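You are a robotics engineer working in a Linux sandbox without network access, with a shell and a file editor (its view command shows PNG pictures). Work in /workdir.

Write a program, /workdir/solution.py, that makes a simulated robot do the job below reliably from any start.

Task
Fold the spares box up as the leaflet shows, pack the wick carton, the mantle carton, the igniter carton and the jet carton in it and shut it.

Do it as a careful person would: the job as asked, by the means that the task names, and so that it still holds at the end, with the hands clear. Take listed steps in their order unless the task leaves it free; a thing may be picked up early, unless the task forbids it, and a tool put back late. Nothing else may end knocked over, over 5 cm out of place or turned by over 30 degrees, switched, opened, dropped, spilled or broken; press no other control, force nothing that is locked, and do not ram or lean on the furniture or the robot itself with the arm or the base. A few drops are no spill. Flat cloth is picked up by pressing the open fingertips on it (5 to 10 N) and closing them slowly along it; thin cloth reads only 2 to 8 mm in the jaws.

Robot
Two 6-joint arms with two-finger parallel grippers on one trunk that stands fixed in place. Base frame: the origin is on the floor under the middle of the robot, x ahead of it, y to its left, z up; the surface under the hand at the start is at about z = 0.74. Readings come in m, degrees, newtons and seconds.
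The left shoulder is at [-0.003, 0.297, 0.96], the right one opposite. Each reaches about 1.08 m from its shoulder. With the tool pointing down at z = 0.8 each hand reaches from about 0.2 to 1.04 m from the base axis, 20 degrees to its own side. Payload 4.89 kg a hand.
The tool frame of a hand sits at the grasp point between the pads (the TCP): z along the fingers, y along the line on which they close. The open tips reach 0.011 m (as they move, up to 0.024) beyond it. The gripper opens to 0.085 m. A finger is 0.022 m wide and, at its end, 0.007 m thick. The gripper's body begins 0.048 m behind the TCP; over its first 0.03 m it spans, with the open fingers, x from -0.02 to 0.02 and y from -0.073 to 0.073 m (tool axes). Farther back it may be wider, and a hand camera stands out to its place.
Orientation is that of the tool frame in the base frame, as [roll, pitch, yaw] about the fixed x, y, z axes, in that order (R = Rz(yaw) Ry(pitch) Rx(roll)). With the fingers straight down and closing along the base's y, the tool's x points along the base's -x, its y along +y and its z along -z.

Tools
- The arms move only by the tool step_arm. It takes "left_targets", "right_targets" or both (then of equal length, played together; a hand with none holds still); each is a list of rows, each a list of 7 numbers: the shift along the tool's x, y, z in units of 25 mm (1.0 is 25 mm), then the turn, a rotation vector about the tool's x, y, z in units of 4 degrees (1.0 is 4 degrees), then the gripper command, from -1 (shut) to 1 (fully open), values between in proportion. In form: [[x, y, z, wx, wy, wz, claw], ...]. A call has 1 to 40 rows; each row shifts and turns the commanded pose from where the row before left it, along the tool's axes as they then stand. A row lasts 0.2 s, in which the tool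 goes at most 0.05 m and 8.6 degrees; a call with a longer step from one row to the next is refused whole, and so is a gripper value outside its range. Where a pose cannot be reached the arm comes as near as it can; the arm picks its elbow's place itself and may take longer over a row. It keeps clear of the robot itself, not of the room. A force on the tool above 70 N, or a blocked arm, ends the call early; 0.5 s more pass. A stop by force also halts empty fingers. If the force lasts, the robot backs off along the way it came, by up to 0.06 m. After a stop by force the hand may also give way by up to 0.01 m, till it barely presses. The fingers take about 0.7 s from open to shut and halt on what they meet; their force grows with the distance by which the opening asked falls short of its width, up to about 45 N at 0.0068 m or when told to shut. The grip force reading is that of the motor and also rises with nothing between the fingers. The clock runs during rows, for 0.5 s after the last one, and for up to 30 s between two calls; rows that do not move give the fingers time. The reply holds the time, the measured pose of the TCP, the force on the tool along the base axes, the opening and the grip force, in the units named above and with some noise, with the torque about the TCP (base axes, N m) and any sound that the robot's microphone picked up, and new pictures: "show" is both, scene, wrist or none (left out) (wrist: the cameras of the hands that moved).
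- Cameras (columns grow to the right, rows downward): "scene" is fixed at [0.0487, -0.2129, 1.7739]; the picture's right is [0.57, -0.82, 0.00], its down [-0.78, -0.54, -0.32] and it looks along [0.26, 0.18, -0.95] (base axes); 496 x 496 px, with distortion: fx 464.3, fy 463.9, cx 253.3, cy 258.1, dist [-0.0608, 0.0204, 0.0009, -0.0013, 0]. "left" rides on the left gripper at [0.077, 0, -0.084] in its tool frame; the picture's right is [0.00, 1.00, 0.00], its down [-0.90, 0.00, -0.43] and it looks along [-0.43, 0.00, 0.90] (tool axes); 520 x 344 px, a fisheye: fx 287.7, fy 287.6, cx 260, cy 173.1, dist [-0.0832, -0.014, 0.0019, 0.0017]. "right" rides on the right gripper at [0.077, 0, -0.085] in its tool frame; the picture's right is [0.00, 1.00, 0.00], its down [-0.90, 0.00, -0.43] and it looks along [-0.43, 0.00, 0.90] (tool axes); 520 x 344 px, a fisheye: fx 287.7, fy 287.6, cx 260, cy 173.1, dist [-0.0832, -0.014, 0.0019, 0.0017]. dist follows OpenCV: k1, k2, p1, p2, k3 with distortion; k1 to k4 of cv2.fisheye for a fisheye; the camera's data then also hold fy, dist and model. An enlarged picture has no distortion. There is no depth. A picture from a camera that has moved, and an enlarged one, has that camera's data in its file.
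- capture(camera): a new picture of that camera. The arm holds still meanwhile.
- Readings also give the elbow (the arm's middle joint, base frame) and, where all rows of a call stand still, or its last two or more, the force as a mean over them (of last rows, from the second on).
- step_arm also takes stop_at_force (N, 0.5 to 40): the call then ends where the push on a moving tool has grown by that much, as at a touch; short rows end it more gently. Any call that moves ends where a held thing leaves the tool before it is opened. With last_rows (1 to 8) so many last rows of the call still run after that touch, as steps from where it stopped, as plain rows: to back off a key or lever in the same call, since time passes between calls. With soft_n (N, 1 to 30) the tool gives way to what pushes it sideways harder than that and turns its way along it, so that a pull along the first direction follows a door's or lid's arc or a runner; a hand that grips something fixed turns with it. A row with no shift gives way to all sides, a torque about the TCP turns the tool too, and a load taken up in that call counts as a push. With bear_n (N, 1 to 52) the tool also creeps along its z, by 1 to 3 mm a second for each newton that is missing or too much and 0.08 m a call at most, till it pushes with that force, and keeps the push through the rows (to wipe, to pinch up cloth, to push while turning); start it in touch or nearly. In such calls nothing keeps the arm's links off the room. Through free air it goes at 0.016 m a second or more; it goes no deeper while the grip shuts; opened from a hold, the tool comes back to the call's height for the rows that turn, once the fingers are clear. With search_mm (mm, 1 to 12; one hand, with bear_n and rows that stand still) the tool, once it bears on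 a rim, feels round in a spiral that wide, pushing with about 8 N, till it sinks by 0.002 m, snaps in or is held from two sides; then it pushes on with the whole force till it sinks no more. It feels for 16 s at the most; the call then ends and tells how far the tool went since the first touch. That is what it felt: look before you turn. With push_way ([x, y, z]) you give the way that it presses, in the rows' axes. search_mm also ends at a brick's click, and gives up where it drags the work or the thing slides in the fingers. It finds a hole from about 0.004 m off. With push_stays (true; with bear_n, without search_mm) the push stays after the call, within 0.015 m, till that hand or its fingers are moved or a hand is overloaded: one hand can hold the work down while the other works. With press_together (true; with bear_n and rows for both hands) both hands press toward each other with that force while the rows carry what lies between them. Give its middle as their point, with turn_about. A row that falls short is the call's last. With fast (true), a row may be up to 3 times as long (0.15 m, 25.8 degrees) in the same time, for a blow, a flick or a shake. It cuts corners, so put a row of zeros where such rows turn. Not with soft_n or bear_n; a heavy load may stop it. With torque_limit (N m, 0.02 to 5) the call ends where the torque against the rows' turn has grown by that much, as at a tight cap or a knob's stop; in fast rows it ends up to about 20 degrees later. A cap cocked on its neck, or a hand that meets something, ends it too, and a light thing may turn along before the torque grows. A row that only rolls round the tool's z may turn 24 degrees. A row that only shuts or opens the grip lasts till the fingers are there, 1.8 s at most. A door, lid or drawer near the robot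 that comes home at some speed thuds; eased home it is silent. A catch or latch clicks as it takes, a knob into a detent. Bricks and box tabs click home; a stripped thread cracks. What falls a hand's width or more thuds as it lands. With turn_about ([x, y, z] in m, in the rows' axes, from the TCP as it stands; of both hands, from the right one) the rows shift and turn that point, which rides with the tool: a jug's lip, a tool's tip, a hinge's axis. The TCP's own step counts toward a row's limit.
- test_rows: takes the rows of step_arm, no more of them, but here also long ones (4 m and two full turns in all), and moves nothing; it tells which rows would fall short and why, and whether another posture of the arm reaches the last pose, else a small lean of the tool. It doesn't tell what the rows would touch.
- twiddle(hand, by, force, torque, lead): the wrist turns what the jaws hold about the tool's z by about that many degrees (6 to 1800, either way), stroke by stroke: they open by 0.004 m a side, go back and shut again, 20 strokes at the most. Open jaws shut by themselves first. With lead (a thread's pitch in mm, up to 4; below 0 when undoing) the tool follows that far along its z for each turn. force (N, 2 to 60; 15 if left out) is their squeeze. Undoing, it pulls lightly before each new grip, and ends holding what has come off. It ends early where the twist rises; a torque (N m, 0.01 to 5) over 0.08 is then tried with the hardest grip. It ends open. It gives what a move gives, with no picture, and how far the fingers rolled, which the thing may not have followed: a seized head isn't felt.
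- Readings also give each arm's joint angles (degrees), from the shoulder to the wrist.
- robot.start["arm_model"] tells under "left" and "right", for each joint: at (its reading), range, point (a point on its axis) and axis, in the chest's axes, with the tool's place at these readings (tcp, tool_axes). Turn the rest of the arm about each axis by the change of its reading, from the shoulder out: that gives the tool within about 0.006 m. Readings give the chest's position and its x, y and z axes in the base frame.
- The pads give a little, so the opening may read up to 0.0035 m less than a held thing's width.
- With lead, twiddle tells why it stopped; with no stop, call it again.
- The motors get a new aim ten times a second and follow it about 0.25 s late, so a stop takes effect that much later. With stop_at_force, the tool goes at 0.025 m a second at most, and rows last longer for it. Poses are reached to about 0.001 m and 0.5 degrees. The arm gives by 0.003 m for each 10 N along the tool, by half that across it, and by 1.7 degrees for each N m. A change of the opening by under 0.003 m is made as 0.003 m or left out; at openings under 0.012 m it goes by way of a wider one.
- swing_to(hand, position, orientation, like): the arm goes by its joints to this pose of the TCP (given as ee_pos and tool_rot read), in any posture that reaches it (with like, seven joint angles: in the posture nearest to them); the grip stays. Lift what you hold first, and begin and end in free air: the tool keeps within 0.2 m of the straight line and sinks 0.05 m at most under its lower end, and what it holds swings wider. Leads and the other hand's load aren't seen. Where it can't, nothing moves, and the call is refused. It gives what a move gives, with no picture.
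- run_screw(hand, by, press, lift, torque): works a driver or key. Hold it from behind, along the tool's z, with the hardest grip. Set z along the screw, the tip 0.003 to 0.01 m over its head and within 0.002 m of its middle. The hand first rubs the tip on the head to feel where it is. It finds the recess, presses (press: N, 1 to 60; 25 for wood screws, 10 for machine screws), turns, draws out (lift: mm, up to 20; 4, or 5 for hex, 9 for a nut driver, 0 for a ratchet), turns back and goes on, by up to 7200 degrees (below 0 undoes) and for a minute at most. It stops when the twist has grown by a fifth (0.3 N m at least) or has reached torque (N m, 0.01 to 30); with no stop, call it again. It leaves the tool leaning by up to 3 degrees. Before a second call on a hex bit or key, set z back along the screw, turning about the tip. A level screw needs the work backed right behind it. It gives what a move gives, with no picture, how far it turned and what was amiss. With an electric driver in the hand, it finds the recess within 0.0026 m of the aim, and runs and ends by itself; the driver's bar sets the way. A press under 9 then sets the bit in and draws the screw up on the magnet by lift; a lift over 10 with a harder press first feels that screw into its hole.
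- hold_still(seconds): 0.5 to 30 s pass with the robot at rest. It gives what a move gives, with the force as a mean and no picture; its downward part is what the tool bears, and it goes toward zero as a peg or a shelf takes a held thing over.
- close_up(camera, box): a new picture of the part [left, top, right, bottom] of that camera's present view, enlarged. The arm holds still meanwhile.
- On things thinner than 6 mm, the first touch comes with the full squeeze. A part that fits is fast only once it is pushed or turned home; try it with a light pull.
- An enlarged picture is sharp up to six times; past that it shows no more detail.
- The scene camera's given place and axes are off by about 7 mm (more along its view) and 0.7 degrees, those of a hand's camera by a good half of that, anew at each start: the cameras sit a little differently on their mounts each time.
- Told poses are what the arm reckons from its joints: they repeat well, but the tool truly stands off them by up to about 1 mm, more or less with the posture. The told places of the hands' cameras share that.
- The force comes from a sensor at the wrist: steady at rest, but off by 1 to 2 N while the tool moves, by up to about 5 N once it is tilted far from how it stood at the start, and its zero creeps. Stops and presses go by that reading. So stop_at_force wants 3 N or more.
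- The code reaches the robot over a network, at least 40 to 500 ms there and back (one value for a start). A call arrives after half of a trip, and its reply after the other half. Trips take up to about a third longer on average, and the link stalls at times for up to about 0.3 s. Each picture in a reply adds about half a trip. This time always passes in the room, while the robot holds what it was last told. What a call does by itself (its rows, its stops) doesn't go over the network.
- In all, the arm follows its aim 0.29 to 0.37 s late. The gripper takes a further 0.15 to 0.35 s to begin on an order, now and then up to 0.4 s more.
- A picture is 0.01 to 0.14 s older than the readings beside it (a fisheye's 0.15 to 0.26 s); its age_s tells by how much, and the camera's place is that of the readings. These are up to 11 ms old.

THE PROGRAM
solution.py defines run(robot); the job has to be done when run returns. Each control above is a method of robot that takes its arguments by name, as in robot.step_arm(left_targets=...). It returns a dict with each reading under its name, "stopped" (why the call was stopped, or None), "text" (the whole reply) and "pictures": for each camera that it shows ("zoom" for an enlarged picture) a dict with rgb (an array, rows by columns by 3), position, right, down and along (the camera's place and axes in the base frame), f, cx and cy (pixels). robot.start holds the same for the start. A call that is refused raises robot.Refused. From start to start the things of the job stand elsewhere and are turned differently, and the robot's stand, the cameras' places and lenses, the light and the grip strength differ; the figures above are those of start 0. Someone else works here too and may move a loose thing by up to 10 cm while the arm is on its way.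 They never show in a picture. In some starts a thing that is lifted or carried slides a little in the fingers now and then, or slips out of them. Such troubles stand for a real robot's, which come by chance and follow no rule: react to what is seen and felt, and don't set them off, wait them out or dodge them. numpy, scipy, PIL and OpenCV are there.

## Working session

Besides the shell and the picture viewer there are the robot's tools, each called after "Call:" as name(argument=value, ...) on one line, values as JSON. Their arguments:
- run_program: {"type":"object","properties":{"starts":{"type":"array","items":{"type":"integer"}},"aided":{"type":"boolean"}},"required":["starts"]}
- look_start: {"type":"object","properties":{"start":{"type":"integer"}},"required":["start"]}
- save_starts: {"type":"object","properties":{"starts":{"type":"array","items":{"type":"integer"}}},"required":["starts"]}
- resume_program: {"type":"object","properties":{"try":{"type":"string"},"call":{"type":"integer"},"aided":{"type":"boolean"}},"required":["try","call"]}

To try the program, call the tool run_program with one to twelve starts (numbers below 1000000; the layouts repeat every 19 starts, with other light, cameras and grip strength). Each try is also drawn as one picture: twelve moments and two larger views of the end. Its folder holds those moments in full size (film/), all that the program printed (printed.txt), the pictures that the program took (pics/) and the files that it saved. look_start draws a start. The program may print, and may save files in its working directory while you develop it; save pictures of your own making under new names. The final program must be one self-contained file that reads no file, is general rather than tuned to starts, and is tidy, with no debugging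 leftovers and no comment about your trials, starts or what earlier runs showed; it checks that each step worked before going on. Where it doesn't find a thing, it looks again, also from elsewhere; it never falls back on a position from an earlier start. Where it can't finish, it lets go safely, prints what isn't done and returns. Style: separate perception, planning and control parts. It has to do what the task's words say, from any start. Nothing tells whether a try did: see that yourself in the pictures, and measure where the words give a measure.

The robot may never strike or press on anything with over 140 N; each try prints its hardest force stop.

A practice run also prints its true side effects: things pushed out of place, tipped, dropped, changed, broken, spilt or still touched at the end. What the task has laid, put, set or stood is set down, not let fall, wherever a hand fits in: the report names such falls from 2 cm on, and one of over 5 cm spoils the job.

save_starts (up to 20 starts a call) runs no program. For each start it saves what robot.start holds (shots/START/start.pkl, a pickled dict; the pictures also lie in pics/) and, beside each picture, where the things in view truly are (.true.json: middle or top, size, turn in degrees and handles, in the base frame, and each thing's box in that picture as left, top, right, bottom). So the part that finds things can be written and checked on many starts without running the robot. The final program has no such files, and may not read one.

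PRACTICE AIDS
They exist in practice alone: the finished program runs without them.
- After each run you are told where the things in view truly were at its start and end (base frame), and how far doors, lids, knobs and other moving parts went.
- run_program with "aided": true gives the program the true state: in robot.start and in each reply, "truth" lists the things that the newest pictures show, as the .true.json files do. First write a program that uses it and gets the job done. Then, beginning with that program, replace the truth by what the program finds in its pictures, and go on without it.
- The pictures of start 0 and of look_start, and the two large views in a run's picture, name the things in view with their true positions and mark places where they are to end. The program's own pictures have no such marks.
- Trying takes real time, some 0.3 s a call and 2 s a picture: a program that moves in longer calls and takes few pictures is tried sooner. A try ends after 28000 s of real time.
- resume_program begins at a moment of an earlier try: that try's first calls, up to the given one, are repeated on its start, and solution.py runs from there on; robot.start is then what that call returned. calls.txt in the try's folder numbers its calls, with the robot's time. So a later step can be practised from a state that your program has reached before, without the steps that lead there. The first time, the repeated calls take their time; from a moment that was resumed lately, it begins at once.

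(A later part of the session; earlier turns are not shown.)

```bash
cd /workdir; cat src/e_job.py
```

```text
from d_control import *  # DEV
from b_perception import *  # DEV


# ======================================================================================
# The job, 1: getting about, looking and making room
# ======================================================================================

OVERVIEWS = (("right", .45, -.15, 180), ("right", .45, .1, 200), ("left", .45, .22, 180), ("left", .55, .1, 140),
             ("left", .38, .3, 220), ("right", .55, -.15, 220), ("right", .4, -.05, 150))
CALIBRATION_VIEWS = ((180, .3, 5), (115, .34, 25), (265, .34, 25), (200, .3, 38), (90, .33, 5), (250, .33, 5),
                     (135, .3, 8), (160, .38, 28), (215, .4, 15))


class Worker:
    """Keeps the scene up to date and gets the hands and the box to where a step needs them."""

    def __init__(self, robot):
        self.hands = Hands(robot)
        self.scene = Scene()
        self.mounts = {hand: np.zeros(6) for hand in HANDS}     # how far each camera is off its told place and axes
        self.spots = {}     # for a hand that holds the card down: its pose in the box's frame
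        self.unsure = []    # the panels that were worked on since the last look

    @property
    def box(self):
        return self.scene.box

    def expect(self, angles=None, **changes):
        """Notes what a move should have done to the box, till the next look."""
        self.scene.update_box(replace(self.box.bent(angles or {}), **changes))

    def go(self, hand, poses, **options):
        """Moves a hand through poses given in the box's frame."""
        return self.hands.move(**{hand: [self.box.place.pose(pose) for pose in poses]}, **options)

    def go_both(self, left, right, **options):
        place = self.box.place
        self.hands.move(left=[place.pose(pose) for pose in left], right=[place.pose(pose) for pose in right], **options)

    def travel(self, hand, goal):
        """Moves a hand through free air; the other hand makes way if it has to and may."""
        hands, other = self.hands, OTHER[hand]
        if other not in hands.holds and goal is not PARKED[hand]:
            self.park(other)
        hands.move(step=.045, **{hand: free_path(self.scene, hand, hands.aims[hand], goal, hands.pose(other))})
        hands.settle(hand)

    def reach(self, hand, pose):
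        """Travels to a pose given in the box's frame."""
        self.travel(hand, self.box.place.pose(pose))

    def park(self, hand):
        if np.linalg.norm(self.hands.aims[hand].p - PARKED[hand].p) > .01:
            self.rise(hand)
            self.travel(hand, PARKED[hand])

    def rise(self, hand):
        """Takes a hand straight up out of the work, if it is in it."""
        here, other = self.hands.pose(hand), OTHER[hand]
        height = TABLE + .1 - here.p[2]
        self.spots.pop(hand, None)
        self.hands.holds.pop(hand, None)
        if height > .01:
            room = room_between(Arm(hand, here.shifted(height * Z)), Arm(other, self.hands.pose(other)))
            if room < ENOUGH_ROOM and self.hands.pose(other).p[2] > TABLE + .09:
                self.park(other)
            self.hands.lift_off(hand, height)

    def holding(self, hand, pose):
        return hand in self.spots and same_pose(pose, self.spots[hand])

    def hold(self, hand, pose, force):
        """Has a hand press the card down at a pose in the box's frame."""
        self.rise(hand)
        self.reach(hand, pose.shifted(.08 * Z))
        self.hands.press(hand, self.box.place.pose(pose), force)
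        self.spots[hand] = pose

    def check_hold(self, hand):
        off = self.box.place.local(self.hands.pose(hand).p) - self.spots[hand].p
        if np.linalg.norm(off[:2]) > .012 and not self.box.rocked:
            self.rise(hand)
            raise Trouble("the box is not where the hand came down")

    def view(self, hand, pose):
        self.travel(hand, pose)
        return View(hand, self.hands.picture(hand), {each: self.hands.pose(each) for each in HANDS}, self.mounts[hand])

    def views(self, hand, points, yaw, distance):
        """Takes pictures of the points, from up to three places, for as long as more are asked for."""
        other = OTHER[hand]
        self.rise(hand)
        if other not in self.hands.holds:
            self.park(other)
        for pose in viewpoints(self.scene, hand, self.hands.pose(other), points, yaw, distance)[:3]:
            yield self.view(hand, pose)

    def spot_carton(self, view, name, reach=.13):
        """Notes where a carton is if the view shows it near where it was, and returns whether it does."""
        around = self.scene.cartons.get(name, self.scene.board).place
        carton = find_carton(view, name, around, reach, partial(self.scene.floor_at, name))
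        if carton:
            self.scene.cartons[name] = carton
        return bool(carton)

    def look(self, hand):
        """Finds the box's place and the angles of the unsure panels, from more than one side if need be."""
        points = np.r_[self.box.spheres()[::3], self.box.spheres(self.unsure or ["bottom"])][:, :3]
        fit, views = partial(fit_box, unsure=self.unsure, held=bool(self.spots and self.unsure)), []
        for view in self.views(hand, self.box.place.point(points), self.box.place.yaw, .33):
            views.append(view)
            box, clear = (fit_lid if "lid" in self.unsure or self.box.covered else fit)(views, self.box)
            if clear and pinned_down(views, box):
                break
        if not views or not pinned_down(views, box):
            raise Trouble("the box is not to be seen")
        self.scene.update_box(box)
        self.unsure = []
        for name in CARTONS:
            self.spot_carton(views[0], name)

    def locate(self, name):
        """Finds a carton from close above. If it is not where it was, the board and the box are searched too."""
        scene = self.scene
        board, box = scene.board.place.origin, self.box.place.origin
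        last_seen = scene.cartons.get(name, scene.board).place.origin
        searches = [(last_seen, .24), ((board + box) / 2, .36), (board, .33), (box, .33)]
        for (point, distance), hand in itertools.product(searches, ("right", "left")):
            for view in itertools.islice(self.views(hand, point[None], 0, distance), 1):
                scene.board = find_board([view]) or scene.board
                if self.spot_carton(view, name, .13 if distance < .3 else .35):
                    seen = scene.cartons[name].place.origin
                    if distance < .3 and np.linalg.norm(seen - point) < .025:
                        return
                    if any(self.spot_carton(close, name) for close in self.views(hand, seen[None], 0, .24)):
                        return
        raise Trouble(f"the {name} carton is not to be seen")

    def survey(self):
        """Finds everything on the table, and corrects the cameras' mounts by the flat blank."""
        self.scene, views = Scene(), []
        for hand in HANDS:
            self.mounts[hand][:] = 0
            self.hands.lift_off(hand, max(1.09 - self.hands.pose(hand).p[2], .01))
        for hand, x, y, azimuth in OVERVIEWS:
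            views.append(self.view(hand, viewpoint(vec(x, y, TABLE), azimuth, .48, 5)))
            scene = find_scene(views) if len(views) >= 3 else None
            if scene:
                break
        else:
            raise Trouble("the box, the leaflet or the board is not to be seen")
        self.scene, close = scene, []
        for hand, along in (("left", .08), ("right", .02)):
            poses = [viewpoint(self.box.place.point(along * Y), *option) for option in CALIBRATION_VIEWS]
            free = [pose for pose in poses if air_room(scene, hand, pose, PARKED[OTHER[hand]]) > ENOUGH_ROOM]
            in_turn = sorted(free[:4], key=lambda pose: to_coordinates(hand, pose)[5])
            close += [self.view(hand, pose) for pose in in_turn]
        box = calibrate(close, self.box)
        if not box:
            raise Trouble("the views of the blank do not agree")
        self.scene = replace(find_scene(views) or scene, box=box)
        for name in CARTONS:
            any(self.spot_carton(view, name, .25) for view in views)

    def raised_sides(self):
        return [side for side in SIDES if abs(self.box.angles[side] - 90) < 20]

    def room_here(self, step):
        return step_room(step, np.array([self.box.place]), self.scene.blocks())[0]

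    def make_room(self, steps):
        """Slides the box, if the first of the steps needs it, to where all of them can be done."""
        for _ in range(3):
            if self.room_here(steps[0]) > ENOUGH_ROOM or not self.raised_sides():
                break
            place, room = choose_place(self.scene, steps, self.raised_sides())
            if room < ENOUGH_ROOM and len(steps) > 1:
                place, room = choose_place(self.scene, steps[:1], self.raised_sides())
            if room < self.room_here(steps[0]) + .002:
                break
            self.slide(place)

    def slide(self, place):
        """Slides the box over the table by a raised side."""
        way, _ = best_way(list(slide_ways(self.raised_sides())), [self.box.place, place], self.scene.blocks())
        hand, (side, azimuth) = way.hand, way.path
        self.let_go()
        self.look(hand)
        self.reach(hand, side_pinch(side, azimuth, .08, .036))
        self.hands.approach(hand, self.box.place.pose(side_pinch(side, azimuth, .01, .036)))
        if not .0012 < self.hands.grip(hand, 0) < .008:
            raise Trouble("the side was not caught between the fingers")
        path = [Place(*at).pose(side_pinch(side, azimuth, .0105, 0)) for at in np.linspace(self.box.place, place, 15)]
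        try:
            self.hands.move(step=.012, carrying=True, **{hand: path})
        finally:
            nearest = np.argmin([np.linalg.norm(pose.p - self.hands.pose(hand).p) for pose in path])
            self.expect(place=Place(*np.linspace(self.box.place, place, 15)[nearest]))
        self.hands.grip(hand, .03)
        self.look(hand)

    def choose_way(self, step, later=()):
        """Gets the box to lie right for a step, and returns the way to do it."""
        ways = WAYS[step]
        if not self.box.rocked:
            self.make_room([step, *later])
        elif "right" in self.spots:
            ways = [way for way in ways if self.holding("right", way.hold)]
        way, room = best_way(ways, [self.box.place], self.scene.blocks(), self.spots.values())
        if room < -.003:
            raise Trouble(f"no room to work on the {step}")
        return way

    def prepare(self, step, force, later=()):
        """Also has the other hand hold the card down with that force, and takes a last look."""
        way = self.choose_way(step, later)
        holder = OTHER[way.hand]
        if not self.holding(holder, way.hold):
            if not self.box.rocked:
                self.park(way.hand)
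            self.hold(holder, way.hold, force)
            self.look(way.hand)
            self.check_hold(holder)
        return way

    def let_go(self):
        """Lets go safely, but for the hold that keeps a rocked box from falling back."""
        for hand in sorted(HANDS, key=lambda hand: hand in self.hands.holds):
            if not (hand in self.spots and self.box.rocked):
                self.hands.release(hand)
                self.rise(hand)


# ======================================================================================
# The job, 2: the steps. Each one checks its work, and skips what is done when it is tried again
# ======================================================================================

LEAST_ANGLES = {**dict.fromkeys(SIDES, 85), **dict.fromkeys(FRONT_EARS + BACK_EARS, 70), **dict.fromkeys(WINGS, 35),
                "front wall": 82, "back wall": 18, "flap": 93}
TRAY_STEPS = [*SIDES, *BACK_EARS, *FRONT_EARS, "front wall"]
CARRY_HEIGHT = .0495    # of a carton's underside: just over the tray's walls


class Job(Worker):

    def __init__(self, robot):
        super().__init__(robot)
        self.failed_grasps = []

    def unfolded(self, names):
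        return [name for name in names if self.box.angles[name] < LEAST_ANGLES[name]]

    def check_fold(self, hand, name):
        self.look(hand)
        if self.unfolded([name]):
            raise Trouble(f"the {name} stands at only {self.box.angles[name]:.0f} degrees")

    def crease(self, hand, name, lever, dwell):
        """Levers a flat panel up and bends it past the angle at which it is to stay, as card springs back."""
        self.reach(hand, lever.above())
        self.unsure = [name]
        if self.box.angles[name] < 20:
            self.expect(place=self.hands.lever_up(hand, lever, self.box.place))
        else:
            self.hands.approach(hand, self.box.place.pose(lever.beside(lever.length + .008, .002)))
        self.go(hand, [lever.bend(angle) for angle in np.linspace(80, PEAKS[name], 8)], step=.006)
        self.hands.wait(dwell)
        back = [lever.bend(angle) for angle in np.linspace(PEAKS[name], 58, 6)]
        self.go(hand, back + [back[-1].shifted(.06 * Z)])
        self.expect({name: .56 * PEAKS[name]})

    def fold_sides(self):
        for name in sorted(self.unfolded(SIDES), key=self.room_here, reverse=True):
            way = self.prepare(name, 40, self.unfolded(TRAY_STEPS[2:]))
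            self.crease(way.hand, name, way.path, 6)
            self.expect({name.replace("side", ear): -42 for ear in ("front ear", "back ear")})
            self.check_fold(way.hand, name)

    def fold_ears(self):
        for name in self.unfolded(BACK_EARS + FRONT_EARS):
            way = self.prepare(name, 40 if name in FRONT_EARS else 20, TRAY_STEPS[TRAY_STEPS.index(name) + 1:])
            hand, sweep = way.hand, way.path
            self.reach(hand, sweep.above())
            self.hands.approach(hand, self.box.place.pose(sweep.at(sweep.START)))
            self.unsure = [name]
            if self.go(hand, [sweep.at(angle) for angle in np.linspace(sweep.START + 10, sweep.PEAK, 20)], guard=7):
                raise Trouble(f"the {name} caught on something")
            self.hands.wait(4)
            self.go(hand, [sweep.at(angle) for angle in np.linspace(sweep.PEAK, 70, 6)] + [sweep.at(70, .08)])
            self.expect({name: 84})
            self.check_fold(hand, name)

    def fold_front(self):
        """Rolls the front wall over its ears, pinches the inner wall to it and presses the tabs into their slots."""
        way = self.prepare("front wall", 40)
        hand, roll = way.hand, way.path
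        self.hands.sounds = ""
        self.roll_over(hand, roll)
        self.pinch_inner_wall(hand, roll)
        for force in (24, 34):
            self.go(hand, [roll.on_top(.055)])
            self.go(hand, [roll.on_top(.025)], guard=force)
            if self.hands.sounds.count("click") >= 2:
                break
        if "click" in self.hands.sounds:
            self.expect(LOCKED_TRAY)
        self.check_fold(hand, "front wall")
        self.expect(LOCKED_TRAY, locked=True)

    def roll_over(self, hand, roll):
        """Ends with the fingers on both sides of the front wall, from wherever the wall stands."""
        angle, self.unsure = self.box.angles["front wall"], ["front wall"]
        if self.box.angles["wall top"] > 20:
            path, down = roll.again(), roll.inner_down()[3:]
        else:
            path, down = roll.from_behind() + roll.upright()[1:] + roll.top_over(), roll.inner_down()
        if angle < 20:
            self.reach(hand, roll.above())
            self.expect(place=self.hands.lever_up(hand, roll, self.box.place, until=50))
            self.go(hand, roll.upright() + roll.top_over(), step=.004)
        else:
            self.reach(hand, path[0])
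            self.hands.approach(hand, self.box.place.pose(path[1]))
            self.go(hand, path[2:], step=.004)
        self.expect(SPRUNG_WALL)
        self.go(hand, down[:1])
        if self.go(hand, down[1:], step=.004, guard=25):
            raise Trouble("a finger landed on the front wall")

    def pinch_inner_wall(self, hand, roll):
        """The hand rises as it shuts, so that the tabs do not scrape on the bottom; then it drags them down."""
        self.go(hand, [roll.straddle(.009, .024, .0115)], step=.002, rest=5)
        for height, middle in ((.011, .0092), (.013, .0072), (.015, .0052), (.017, .0047)):
            self.go(hand, [roll.straddle(height, 0, middle)], step=.002, rest=1)
            if self.hands.pose(hand).gap < .012:
                break
        self.go(hand, [roll.straddle(.0045, 0, .005)], step=.002)
        if not .006 < self.hands.pose(hand).gap < .012:
            raise Trouble("the inner wall did not go home")
        self.hands.grip(hand, .03)
        self.hands.lift_off(hand, .06)
        self.hands.grip(hand, 0)

    def fold_back_wall(self):
        """With the lid held flat, the tray is swung up about the back wall's crease. It stays rocked up."""
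        if not self.unfolded(["back wall"]):
            return
        if not self.box.rocked:
            self.let_go()
            self.choose_way("back wall")
            self.hold("left", Rock.lid_press, 25)
            self.look("right")
            self.check_hold("left")
            self.expect(rocked=True)
        start, self.unsure = self.box.angles["back wall"], ["back wall"]
        self.reach("right", Rock.swing(start, -.012).shifted(.08 * Z))
        self.hands.approach("right", self.box.place.pose(Rock.swing(start, -.012)))
        self.go("right", [Rock.swing(start)], step=.004)
        self.go("right", [Rock.swing(angle) for angle in np.linspace(start + 2, Rock.PEAK, 30)], step=.008)
        self.hands.wait(6)
        self.go("right", [Rock.swing(angle) for angle in range(85, 25, -5)] + [Rock.swing(30, -.04)], step=.008)
        self.expect({"back wall": 31})
        self.check_fold("right", "back wall")

    def fold_lid_panels(self):
        for name in self.unfolded([*WINGS, "flap"]):
            way = self.prepare("back wall", 38)
            self.crease("left", name, way.path[name], 6 if name == "flap" else 1)
            self.check_fold("left", name)

    def lower_tray(self):
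        """One hand lets the lid rise while the other brings the tray down on the table."""
        if not (self.box and self.box.rocked):
            return
        hands, angle = self.hands, self.box.angles["back wall"]
        if not self.holding("left", Rock.on_lid(0)):
            self.rise("left")
            self.reach("left", Rock.on_lid(0, .08))
            self.go("left", [Rock.on_lid(0, -.001)], step=.015)
            hands.holds["left"], self.spots["left"] = hands.aims["left"], Rock.on_lid(0)
        self.spots.pop("right", None)
        hands.lift_off("right", TABLE + .175 - hands.pose("right").p[2])
        self.reach("right", Rock.on_bottom(angle + 50))
        self.go("right", [Rock.on_bottom(angle + 20), Rock.on_bottom(angle - 3)], step=.01)
        self.expect(rocked=False)
        self.unsure = ["back wall"]
        self.go_both([Rock.on_lid(a) for a in np.linspace(0, angle, 15)],
                     [Rock.on_bottom(a) for a in np.linspace(angle - 3, 0, 15)])
        self.go("left", [Rock.on_lid(a) for a in np.linspace(angle, angle + 20, 6)])
        hands.lift_off("left", .08)
        self.rise("left")
        self.look("right")

    def packed(self, name):
        return self.scene.stowed(name, self.scene.cartons[name])

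    def pack(self, name):
        scene, hands = self.scene, self.hands
        self.make_room(["lid"])
        self.locate(name)
        if self.packed(name):
            return
        hand, pick, put, span, spot = plan_transfer(scene, name, self.failed_grasps)
        self.pick_up(name, hand, pick, span)
        hanging = hands.pose(hand).p[2] - pick.p[2]
        height = put.p[2] + CARRY_HEIGHT - CARD + hanging
        try:
            if not hands.carry(hand, put, height):
                hands.carry(hand, pick, height)
        finally:
            x, y, z = hands.pose(hand).p
            scene.cartons[name] = Block(Place(x, y, spot.place.yaw), spot.size, spot.height + z - put.p[2])
        hands.grip(hand, put.gap)
        self.look(hand)
        self.locate(name)
        if not self.packed(name):
            raise Trouble(f"the {name} carton does not lie right in the tray")

    def pick_up(self, name, hand, pick, span):
        """Takes a last look at a carton and grips it. The fingertips may land on what it leans on."""
        planned = self.scene.cartons[name].place
        self.spot_carton(self.view(hand, pick.shifted(.07 * Z)), name)
        if np.linalg.norm(planned.local(self.scene.cartons[name].place.origin)) > .005:
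            raise Trouble(f"the {name} carton has moved")
        self.failed_grasps.append((name, span))
        self.hands.approach(hand, pick, slack=.011)
        if not self.hands.grasp(hand, span):
            raise Trouble(f"the {name} carton was not caught between the fingers")
        self.failed_grasps.pop()

    def shut(self):
        if not self.box.covered:
            self.choose_way("lid")
            self.look("right")
            for name in CARTONS:
                if not self.packed(name):
                    self.pack(name)
            self.carry_lid_over()
            self.tuck_wings()
        else:
            self.reach("right", Shut.press(self.box.lid_swing - 12).shifted(.04 * Z))
        self.press_lid()
        self.look("right")
        if self.box.lid_swing < 175:
            raise Trouble("the lid did not stay shut")

    def carry_lid_over(self):
        """The right hand holds the tray by its front wall while the left brings the lid over."""
        hands = self.hands
        self.reach("right", Shut.pinch(z=.1))
        hands.approach("right", self.box.place.pose(Shut.pinch()))
        if not .006 < hands.grip("right", 0) < .013:
            raise Trouble("the front wall was not caught between the fingers")
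        hands.holds["right"] = hands.aims["right"]
        carry, self.unsure = Shut.carry(min(self.box.angles["back wall"], 70) - 7), ["lid"]
        self.reach("left", carry[0].shifted(vec(0, .04, .1)))
        self.go("left", [carry[0].shifted(.04 * Y), carry[0].shifted(.02 * Y)])
        self.go("left", carry, step=.01)
        self.go("left", [Shut.behind(Shut.RIDGE, .1827), Shut.far_wing(Shut.RIDGE, Shut.WIDE)], step=.004)
        hands.holds = {"left": hands.aims["left"]}
        self.expect({"back wall": 90, "lid": Shut.RIDGE - 90})
        hands.grip("right", .02)
        self.go("right", Shut.let_go())

    def tuck_wings(self):
        """Both hands squeeze the wings in and bring the lid down till they are inside the tray."""
        self.reach("right", Shut.near_wing(Shut.RIDGE, .14).shifted(.04 * Z))
        self.go("right", [Shut.near_wing(Shut.RIDGE, Shut.WIDE)], step=.01)
        stages = (Shut.RIDGE, Shut.TIGHT, .002), (Shut.ENTERED, Shut.TIGHT, .004), (Shut.ENTERED, Shut.WIDE, .004)
        for angle, x, step in stages:
            self.go_both([Shut.far_wing(angle, x)], [Shut.near_wing(angle, x)], step=step)
        self.hands.holds = {}
        self.expect({**SHUT_LID, "lid": Shut.ENTERED - 90})
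        self.go("right", Shut.onto_lid())

    def press_lid(self):
        """The right hand presses the lid home, and then rises out of the reach of a lid that springs back."""
        self.unsure = ["lid"]
        self.go("right", [Shut.press(angle) for angle in np.arange(self.box.lid_swing - 8, 190, 4)], guard=14)
        self.expect(SHUT_LID)
        self.hands.holds = {"right": self.hands.aims["right"]}
        self.park("left")
        self.hands.wait(3)
        self.hands.lift_off("right", .19)

    def steps(self):
        """The steps in the leaflet's order, each with its name."""
        return [("find the things", self.survey),
                ("fold the sides up", self.fold_sides),
                ("fold the ears in", self.fold_ears),
                ("roll the front wall over", self.fold_front),
                ("fold the back wall", self.fold_back_wall),
                ("fold the wings and the flap", self.fold_lid_panels),
                ("lower the tray", self.lower_tray),
                *((f"pack the {name} carton", partial(self.pack, name)) for name in CARTONS),
                ("shut the lid", self.shut)]

    def attempt(self, name, step, tries=5):
        """Does a step; after a trouble it lets go, looks again and tries anew. Returns whether the step is done."""
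        for again in range(tries):
            try:
                if again:
                    self.let_go()
                if again and step != self.survey:
                    self.look("left" if "right" in self.spots else "right")
                step()
                return True
            except Exception as trouble:    # whatever it was, the hands must not be left in the work
                print(f"Trouble with '{name}': {trouble}")
        return False

    def withdraw(self):
        """Leaves both hands clear of everything."""
        parking = [partial(self.park, hand) for hand in ("right", "left")]
        for action in (self.let_go, self.lower_tray, self.let_go, *parking):
            try:
                action()
            except Exception as trouble:
                print(f"Trouble while withdrawing: {trouble}")


def run(robot):
    job = Job(robot)
    steps = job.steps()
    while steps and job.attempt(*steps[0]):
        steps.pop(0)
    job.withdraw()
    print("Not done: " + ", ".join(name for name, _ in steps) if steps else "The box is folded, packed and shut.")
```

```bash
cd /workdir; cat > dev/endsheet.py <<'EOF'
"""Contact sheet: the last looks of each try of a run (into the open tray, and at the shut box)."""
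import sys, glob, os
from PIL import Image, ImageDraw
run, out = sys.argv[1], sys.argv[2]
starts = [int(s) for s in sys.argv[3:]]
rows = []
for s in starts:
    d = f"runs/{run}_start{s}"
    pics = sorted(glob.glob(d + "/pics/*.png"), key=lambda p: int(os.path.basename(p).split("_")[0]))
    num = [int(os.path.basename(p).split("_")[0]) for p in pics]
    cut = max(i for i in range(1, len(num)) if num[i] - num[i - 1] > 15)
    row = Image.new("RGB", (520 * 3, 344))
    for k, p in enumerate((pics[cut - 1], pics[cut], pics[-1])):
        im = Image.open(p).convert("RGB")
        ImageDraw.Draw(im).text((5, 5), f"start {s} {os.path.basename(p)}", fill=(255, 255, 0))
        row.paste(im, (520 * k, 0))
    rows.append(row)
sheet = Image.new("RGB", (520 * 3, 344 * len(rows)))
for i, r in enumerate(rows):
    sheet.paste(r, (0, 344 * i))
sheet.save(out)
EOF
mkdir -p out; python dev/endsheet.py 049 out/end049_a.png 22 23 27 29; python dev/endsheet.py 049 out/end049_b.png 31 32 33 35; python dev/endsheet.py 049 out/end049_c.png 37 38 39 44
```

```text
(no output)
```

View /workdir/out/end049_a.png

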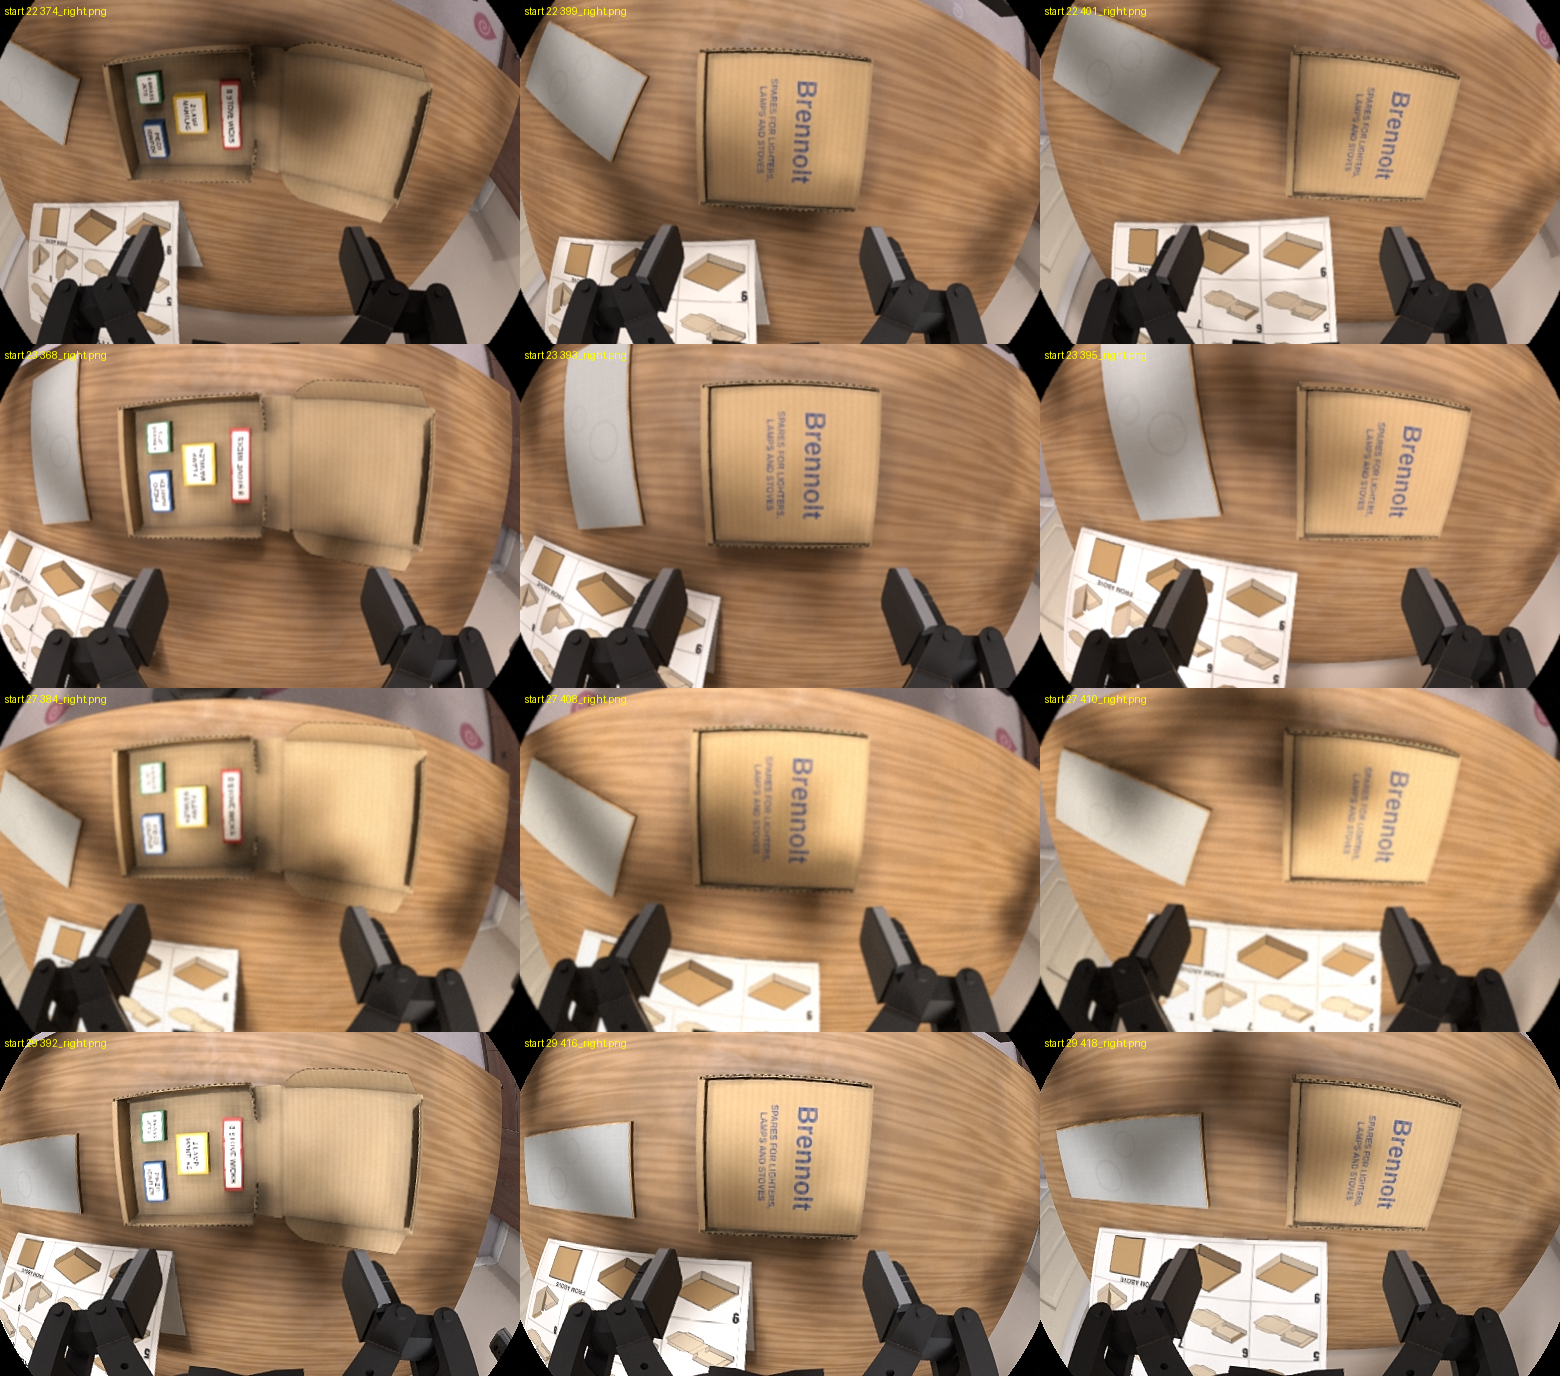

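View /workdir/out/end049_b.png

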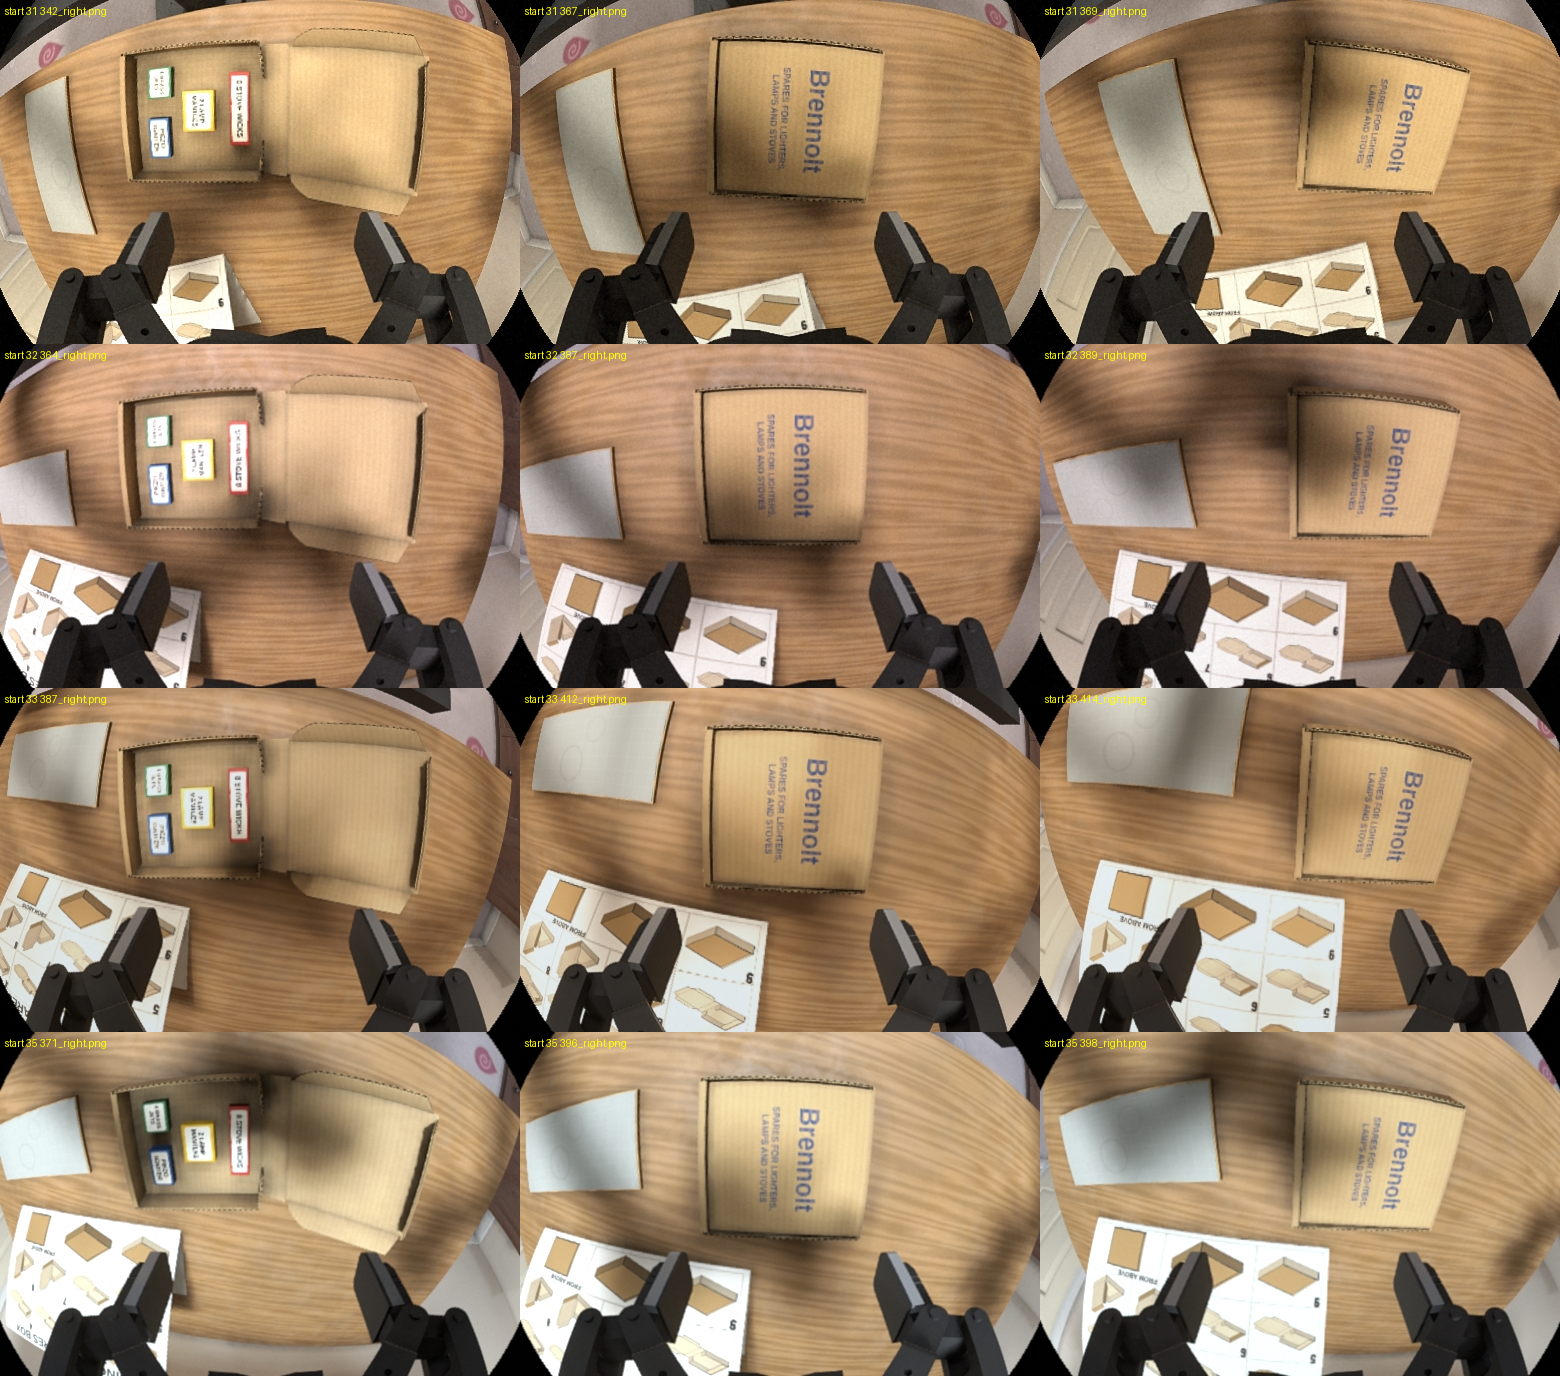

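View /workdir/out/end049_c.png

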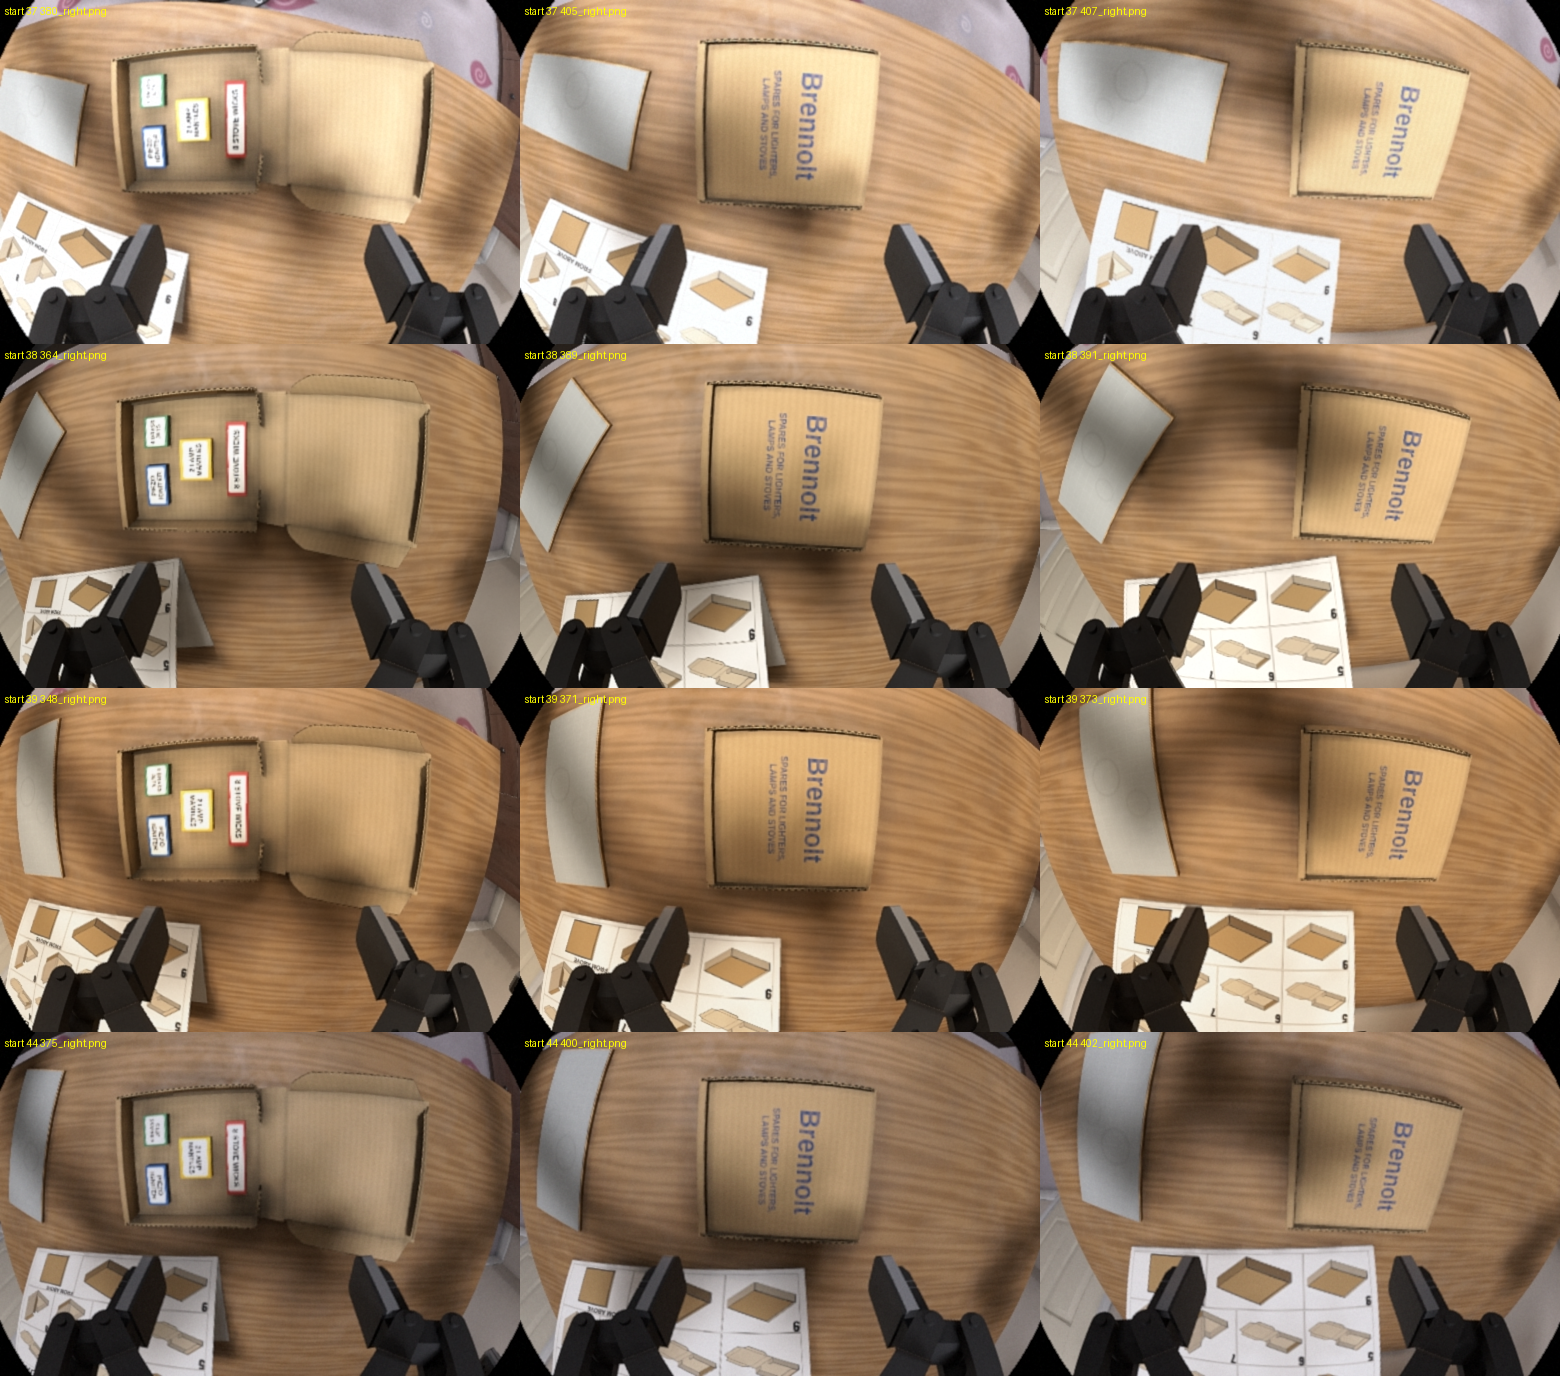

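```bash
cd /workdir; for s in 29 37 44 31; do echo "== $s"; ls runs/049_start$s/pics | grep png | awk -F_ '$1>=250' | tr '\n' ' '; echo; done; head -c 1500 runs/049_start29/calls.txt; echo; wc runs/049_start29/calls.txt; sed -n '345,366p' runs/049_start29/calls.txt | cut -c1-200
```

```text
== 29
262_left.png 264_left.png 277_left.png 279_left.png 293_left.png 295_left.png 297_left.png 310_right.png 312_right.png 320_right.png 323_right.png 325_right.png 333_right.png 335_right.png 337_right.png 339_right.png 348_right.png 350_right.png 352_right.png 354_right.png 360_right.png 362_right.png 365_right.png 373_right.png 375_right.png 377_right.png 379_right.png 388_right.png 390_right.png 392_right.png 416_right.png 418_right.png 
== 37
250_left.png 264_left.png 277_left.png 279_left.png 281_left.png 294_right.png 296_right.png 305_right.png 307_right.png 309_right.png 322_right.png 324_right.png 326_right.png 328_right.png 336_right.png 338_right.png 340_right.png 343_right.png 349_right.png 351_right.png 353_right.png 362_right.png 364_right.png 366_right.png 368_right.png 376_right.png 378_right.png 380_right.png 405_right.png 407_right.png 
== 44
262_left.png 264_left.png 278_left.png 280_left.png 293_right.png 295_right.png 304_right.png 306_right.png 308_right.png 316_right.png 318_right.png 321_right.png 323_right.png 331_right.png 333_right.png 335_right.png 337_right.png 346_right.png 348_right.png 350_right.png 352_right.png 359_right.png 361_right.png 363_right.png 371_right.png 373_right.png 375_right.png 400_right.png 402_right.png 
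== 31
259_right.png 262_right.png 270_right.png 272_right.png 275_right.png 283_right.png 285_right.png 287_right.png 289_right.png 298_right.png 300_right.png 302_right.png 304_right.png 311_right.png 313_right.png 315_right.png 323_right.png 326_right.png 328_right.png 330_right.png 338_right.png 340_right.png 342_right.png 367_right.png 369_right.png 
1 1.1 s hold_still
2 3.5 s step_arm
3 5.3 s step_arm
4 8.3 s step_arm
5 10.9 s step_arm
6 11.1 s capture
7 14.7 s step_arm
8 14.9 s capture
9 20.6 s step_arm
10 24.2 s step_arm
11 24.4 s capture
12 31.8 s step_arm
13 32.0 s capture
14 34.9 s step_arm
15 35.2 s capture
16 38.5 s step_arm
17 38.7 s capture
18 42.7 s step_arm
19 42.9 s capture
20 46.9 s step_arm
21 53.5 s step_arm
22 53.6 s capture
23 56.6 s step_arm
24 56.8 s capture
25 60.1 s step_arm
26 60.3 s capture
27 64.3 s step_arm
28 64.5 s capture
29 76.2 s step_arm
30 82.2 s step_arm
31 83.2 s step_arm
32 86.1 s step_arm
33 88.3 s step_arm
34 90.1 s step_arm
35 91.7 s step_arm
36 93.3 s step_arm
37 94.7 s step_arm
38 102.3 s step_arm
39 102.5 s capture
40 109.8 s step_arm
41 111.0 s step_arm
42 113.2 s step_arm
43 114.9 s step_arm
44 116.6 s step_arm
45 118.0 s step_arm
46 119.5 s step_arm
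47 126.5 s step_arm
48 131.1 s step_arm
49 137.8 s hold_still
50 139.8 s step_arm
51 141.6 s step_arm
52 143.6 s step_arm
53 150.0 s step_arm
54 150.2 s capture
55 165.2 s step_arm
56 167.4 s step_arm
57 171.2 s step_arm
58 178.2 s step_arm
59 178.4 s capture
60 183.7 s step_arm
61 187.7 s step_arm
62 190.2 s step_arm
63 194.4 s step_arm
64 196.6 s step_arm
65 198.8 s step_arm
66 202.6 s step_arm
67 202.8 s capture
68 208.3 s step_arm
69 209.5 s step_arm
70 212.5 s step_arm
71 214.7 s step_arm
72 216.7 s step_arm
73 218.6 s step_arm
74 220.0 s step_arm
75 223.0 s step_arm
76 223.3 s capture
77 227.2 s step_arm
78 228.3 s step_arm
79
 368 1472 7563 runs/049_start29/calls.txt
345 986.9 s step_arm
346 990.7 s step_arm
347 992.9 s step_arm
348 1001.7 s step_arm
349 1005.1 s step_arm
350 1008.3 s step_arm
351 1010.5 s step_arm
352 1013.7 s step_arm
353 1016.1 s step_arm
354 1018.4 s step_arm
355 1023.1 s step_arm
356 1027.4 s step_arm
357 1029.0 s step_arm
358 1031.8 s step_arm
359 1034.4 s step_arm
360 1040.6 s step_arm
361 1044.8 s step_arm
362 1048.5 s hold_still
363 1051.5 s step_arm
364 1053.7 s step_arm
365 1054.0 s capture
366 1056.2 s step_arm
```

```bash
cd /workdir; python - <<'EOF'
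from PIL import Image, ImageDraw
sets={29:(354,360,362),37:(343,349,351),44:(352,359,361),31:(304,311,313)}
sheet=Image.new("RGB",(1560,344*4))
for i,(s,ns) in enumerate(sets.items()):
    for k,n in enumerate(ns):
        im=Image.open(f"runs/049_start{s}/pics/{n}_right.png").convert("RGB")
        ImageDraw.Draw(im).text((5,5),f"{s} {n}",fill=(255,255,0))
        sheet.paste(im,(520*k,344*i))
sheet.save("out/miss049.png")
EOF
```

```text
(no output)
```

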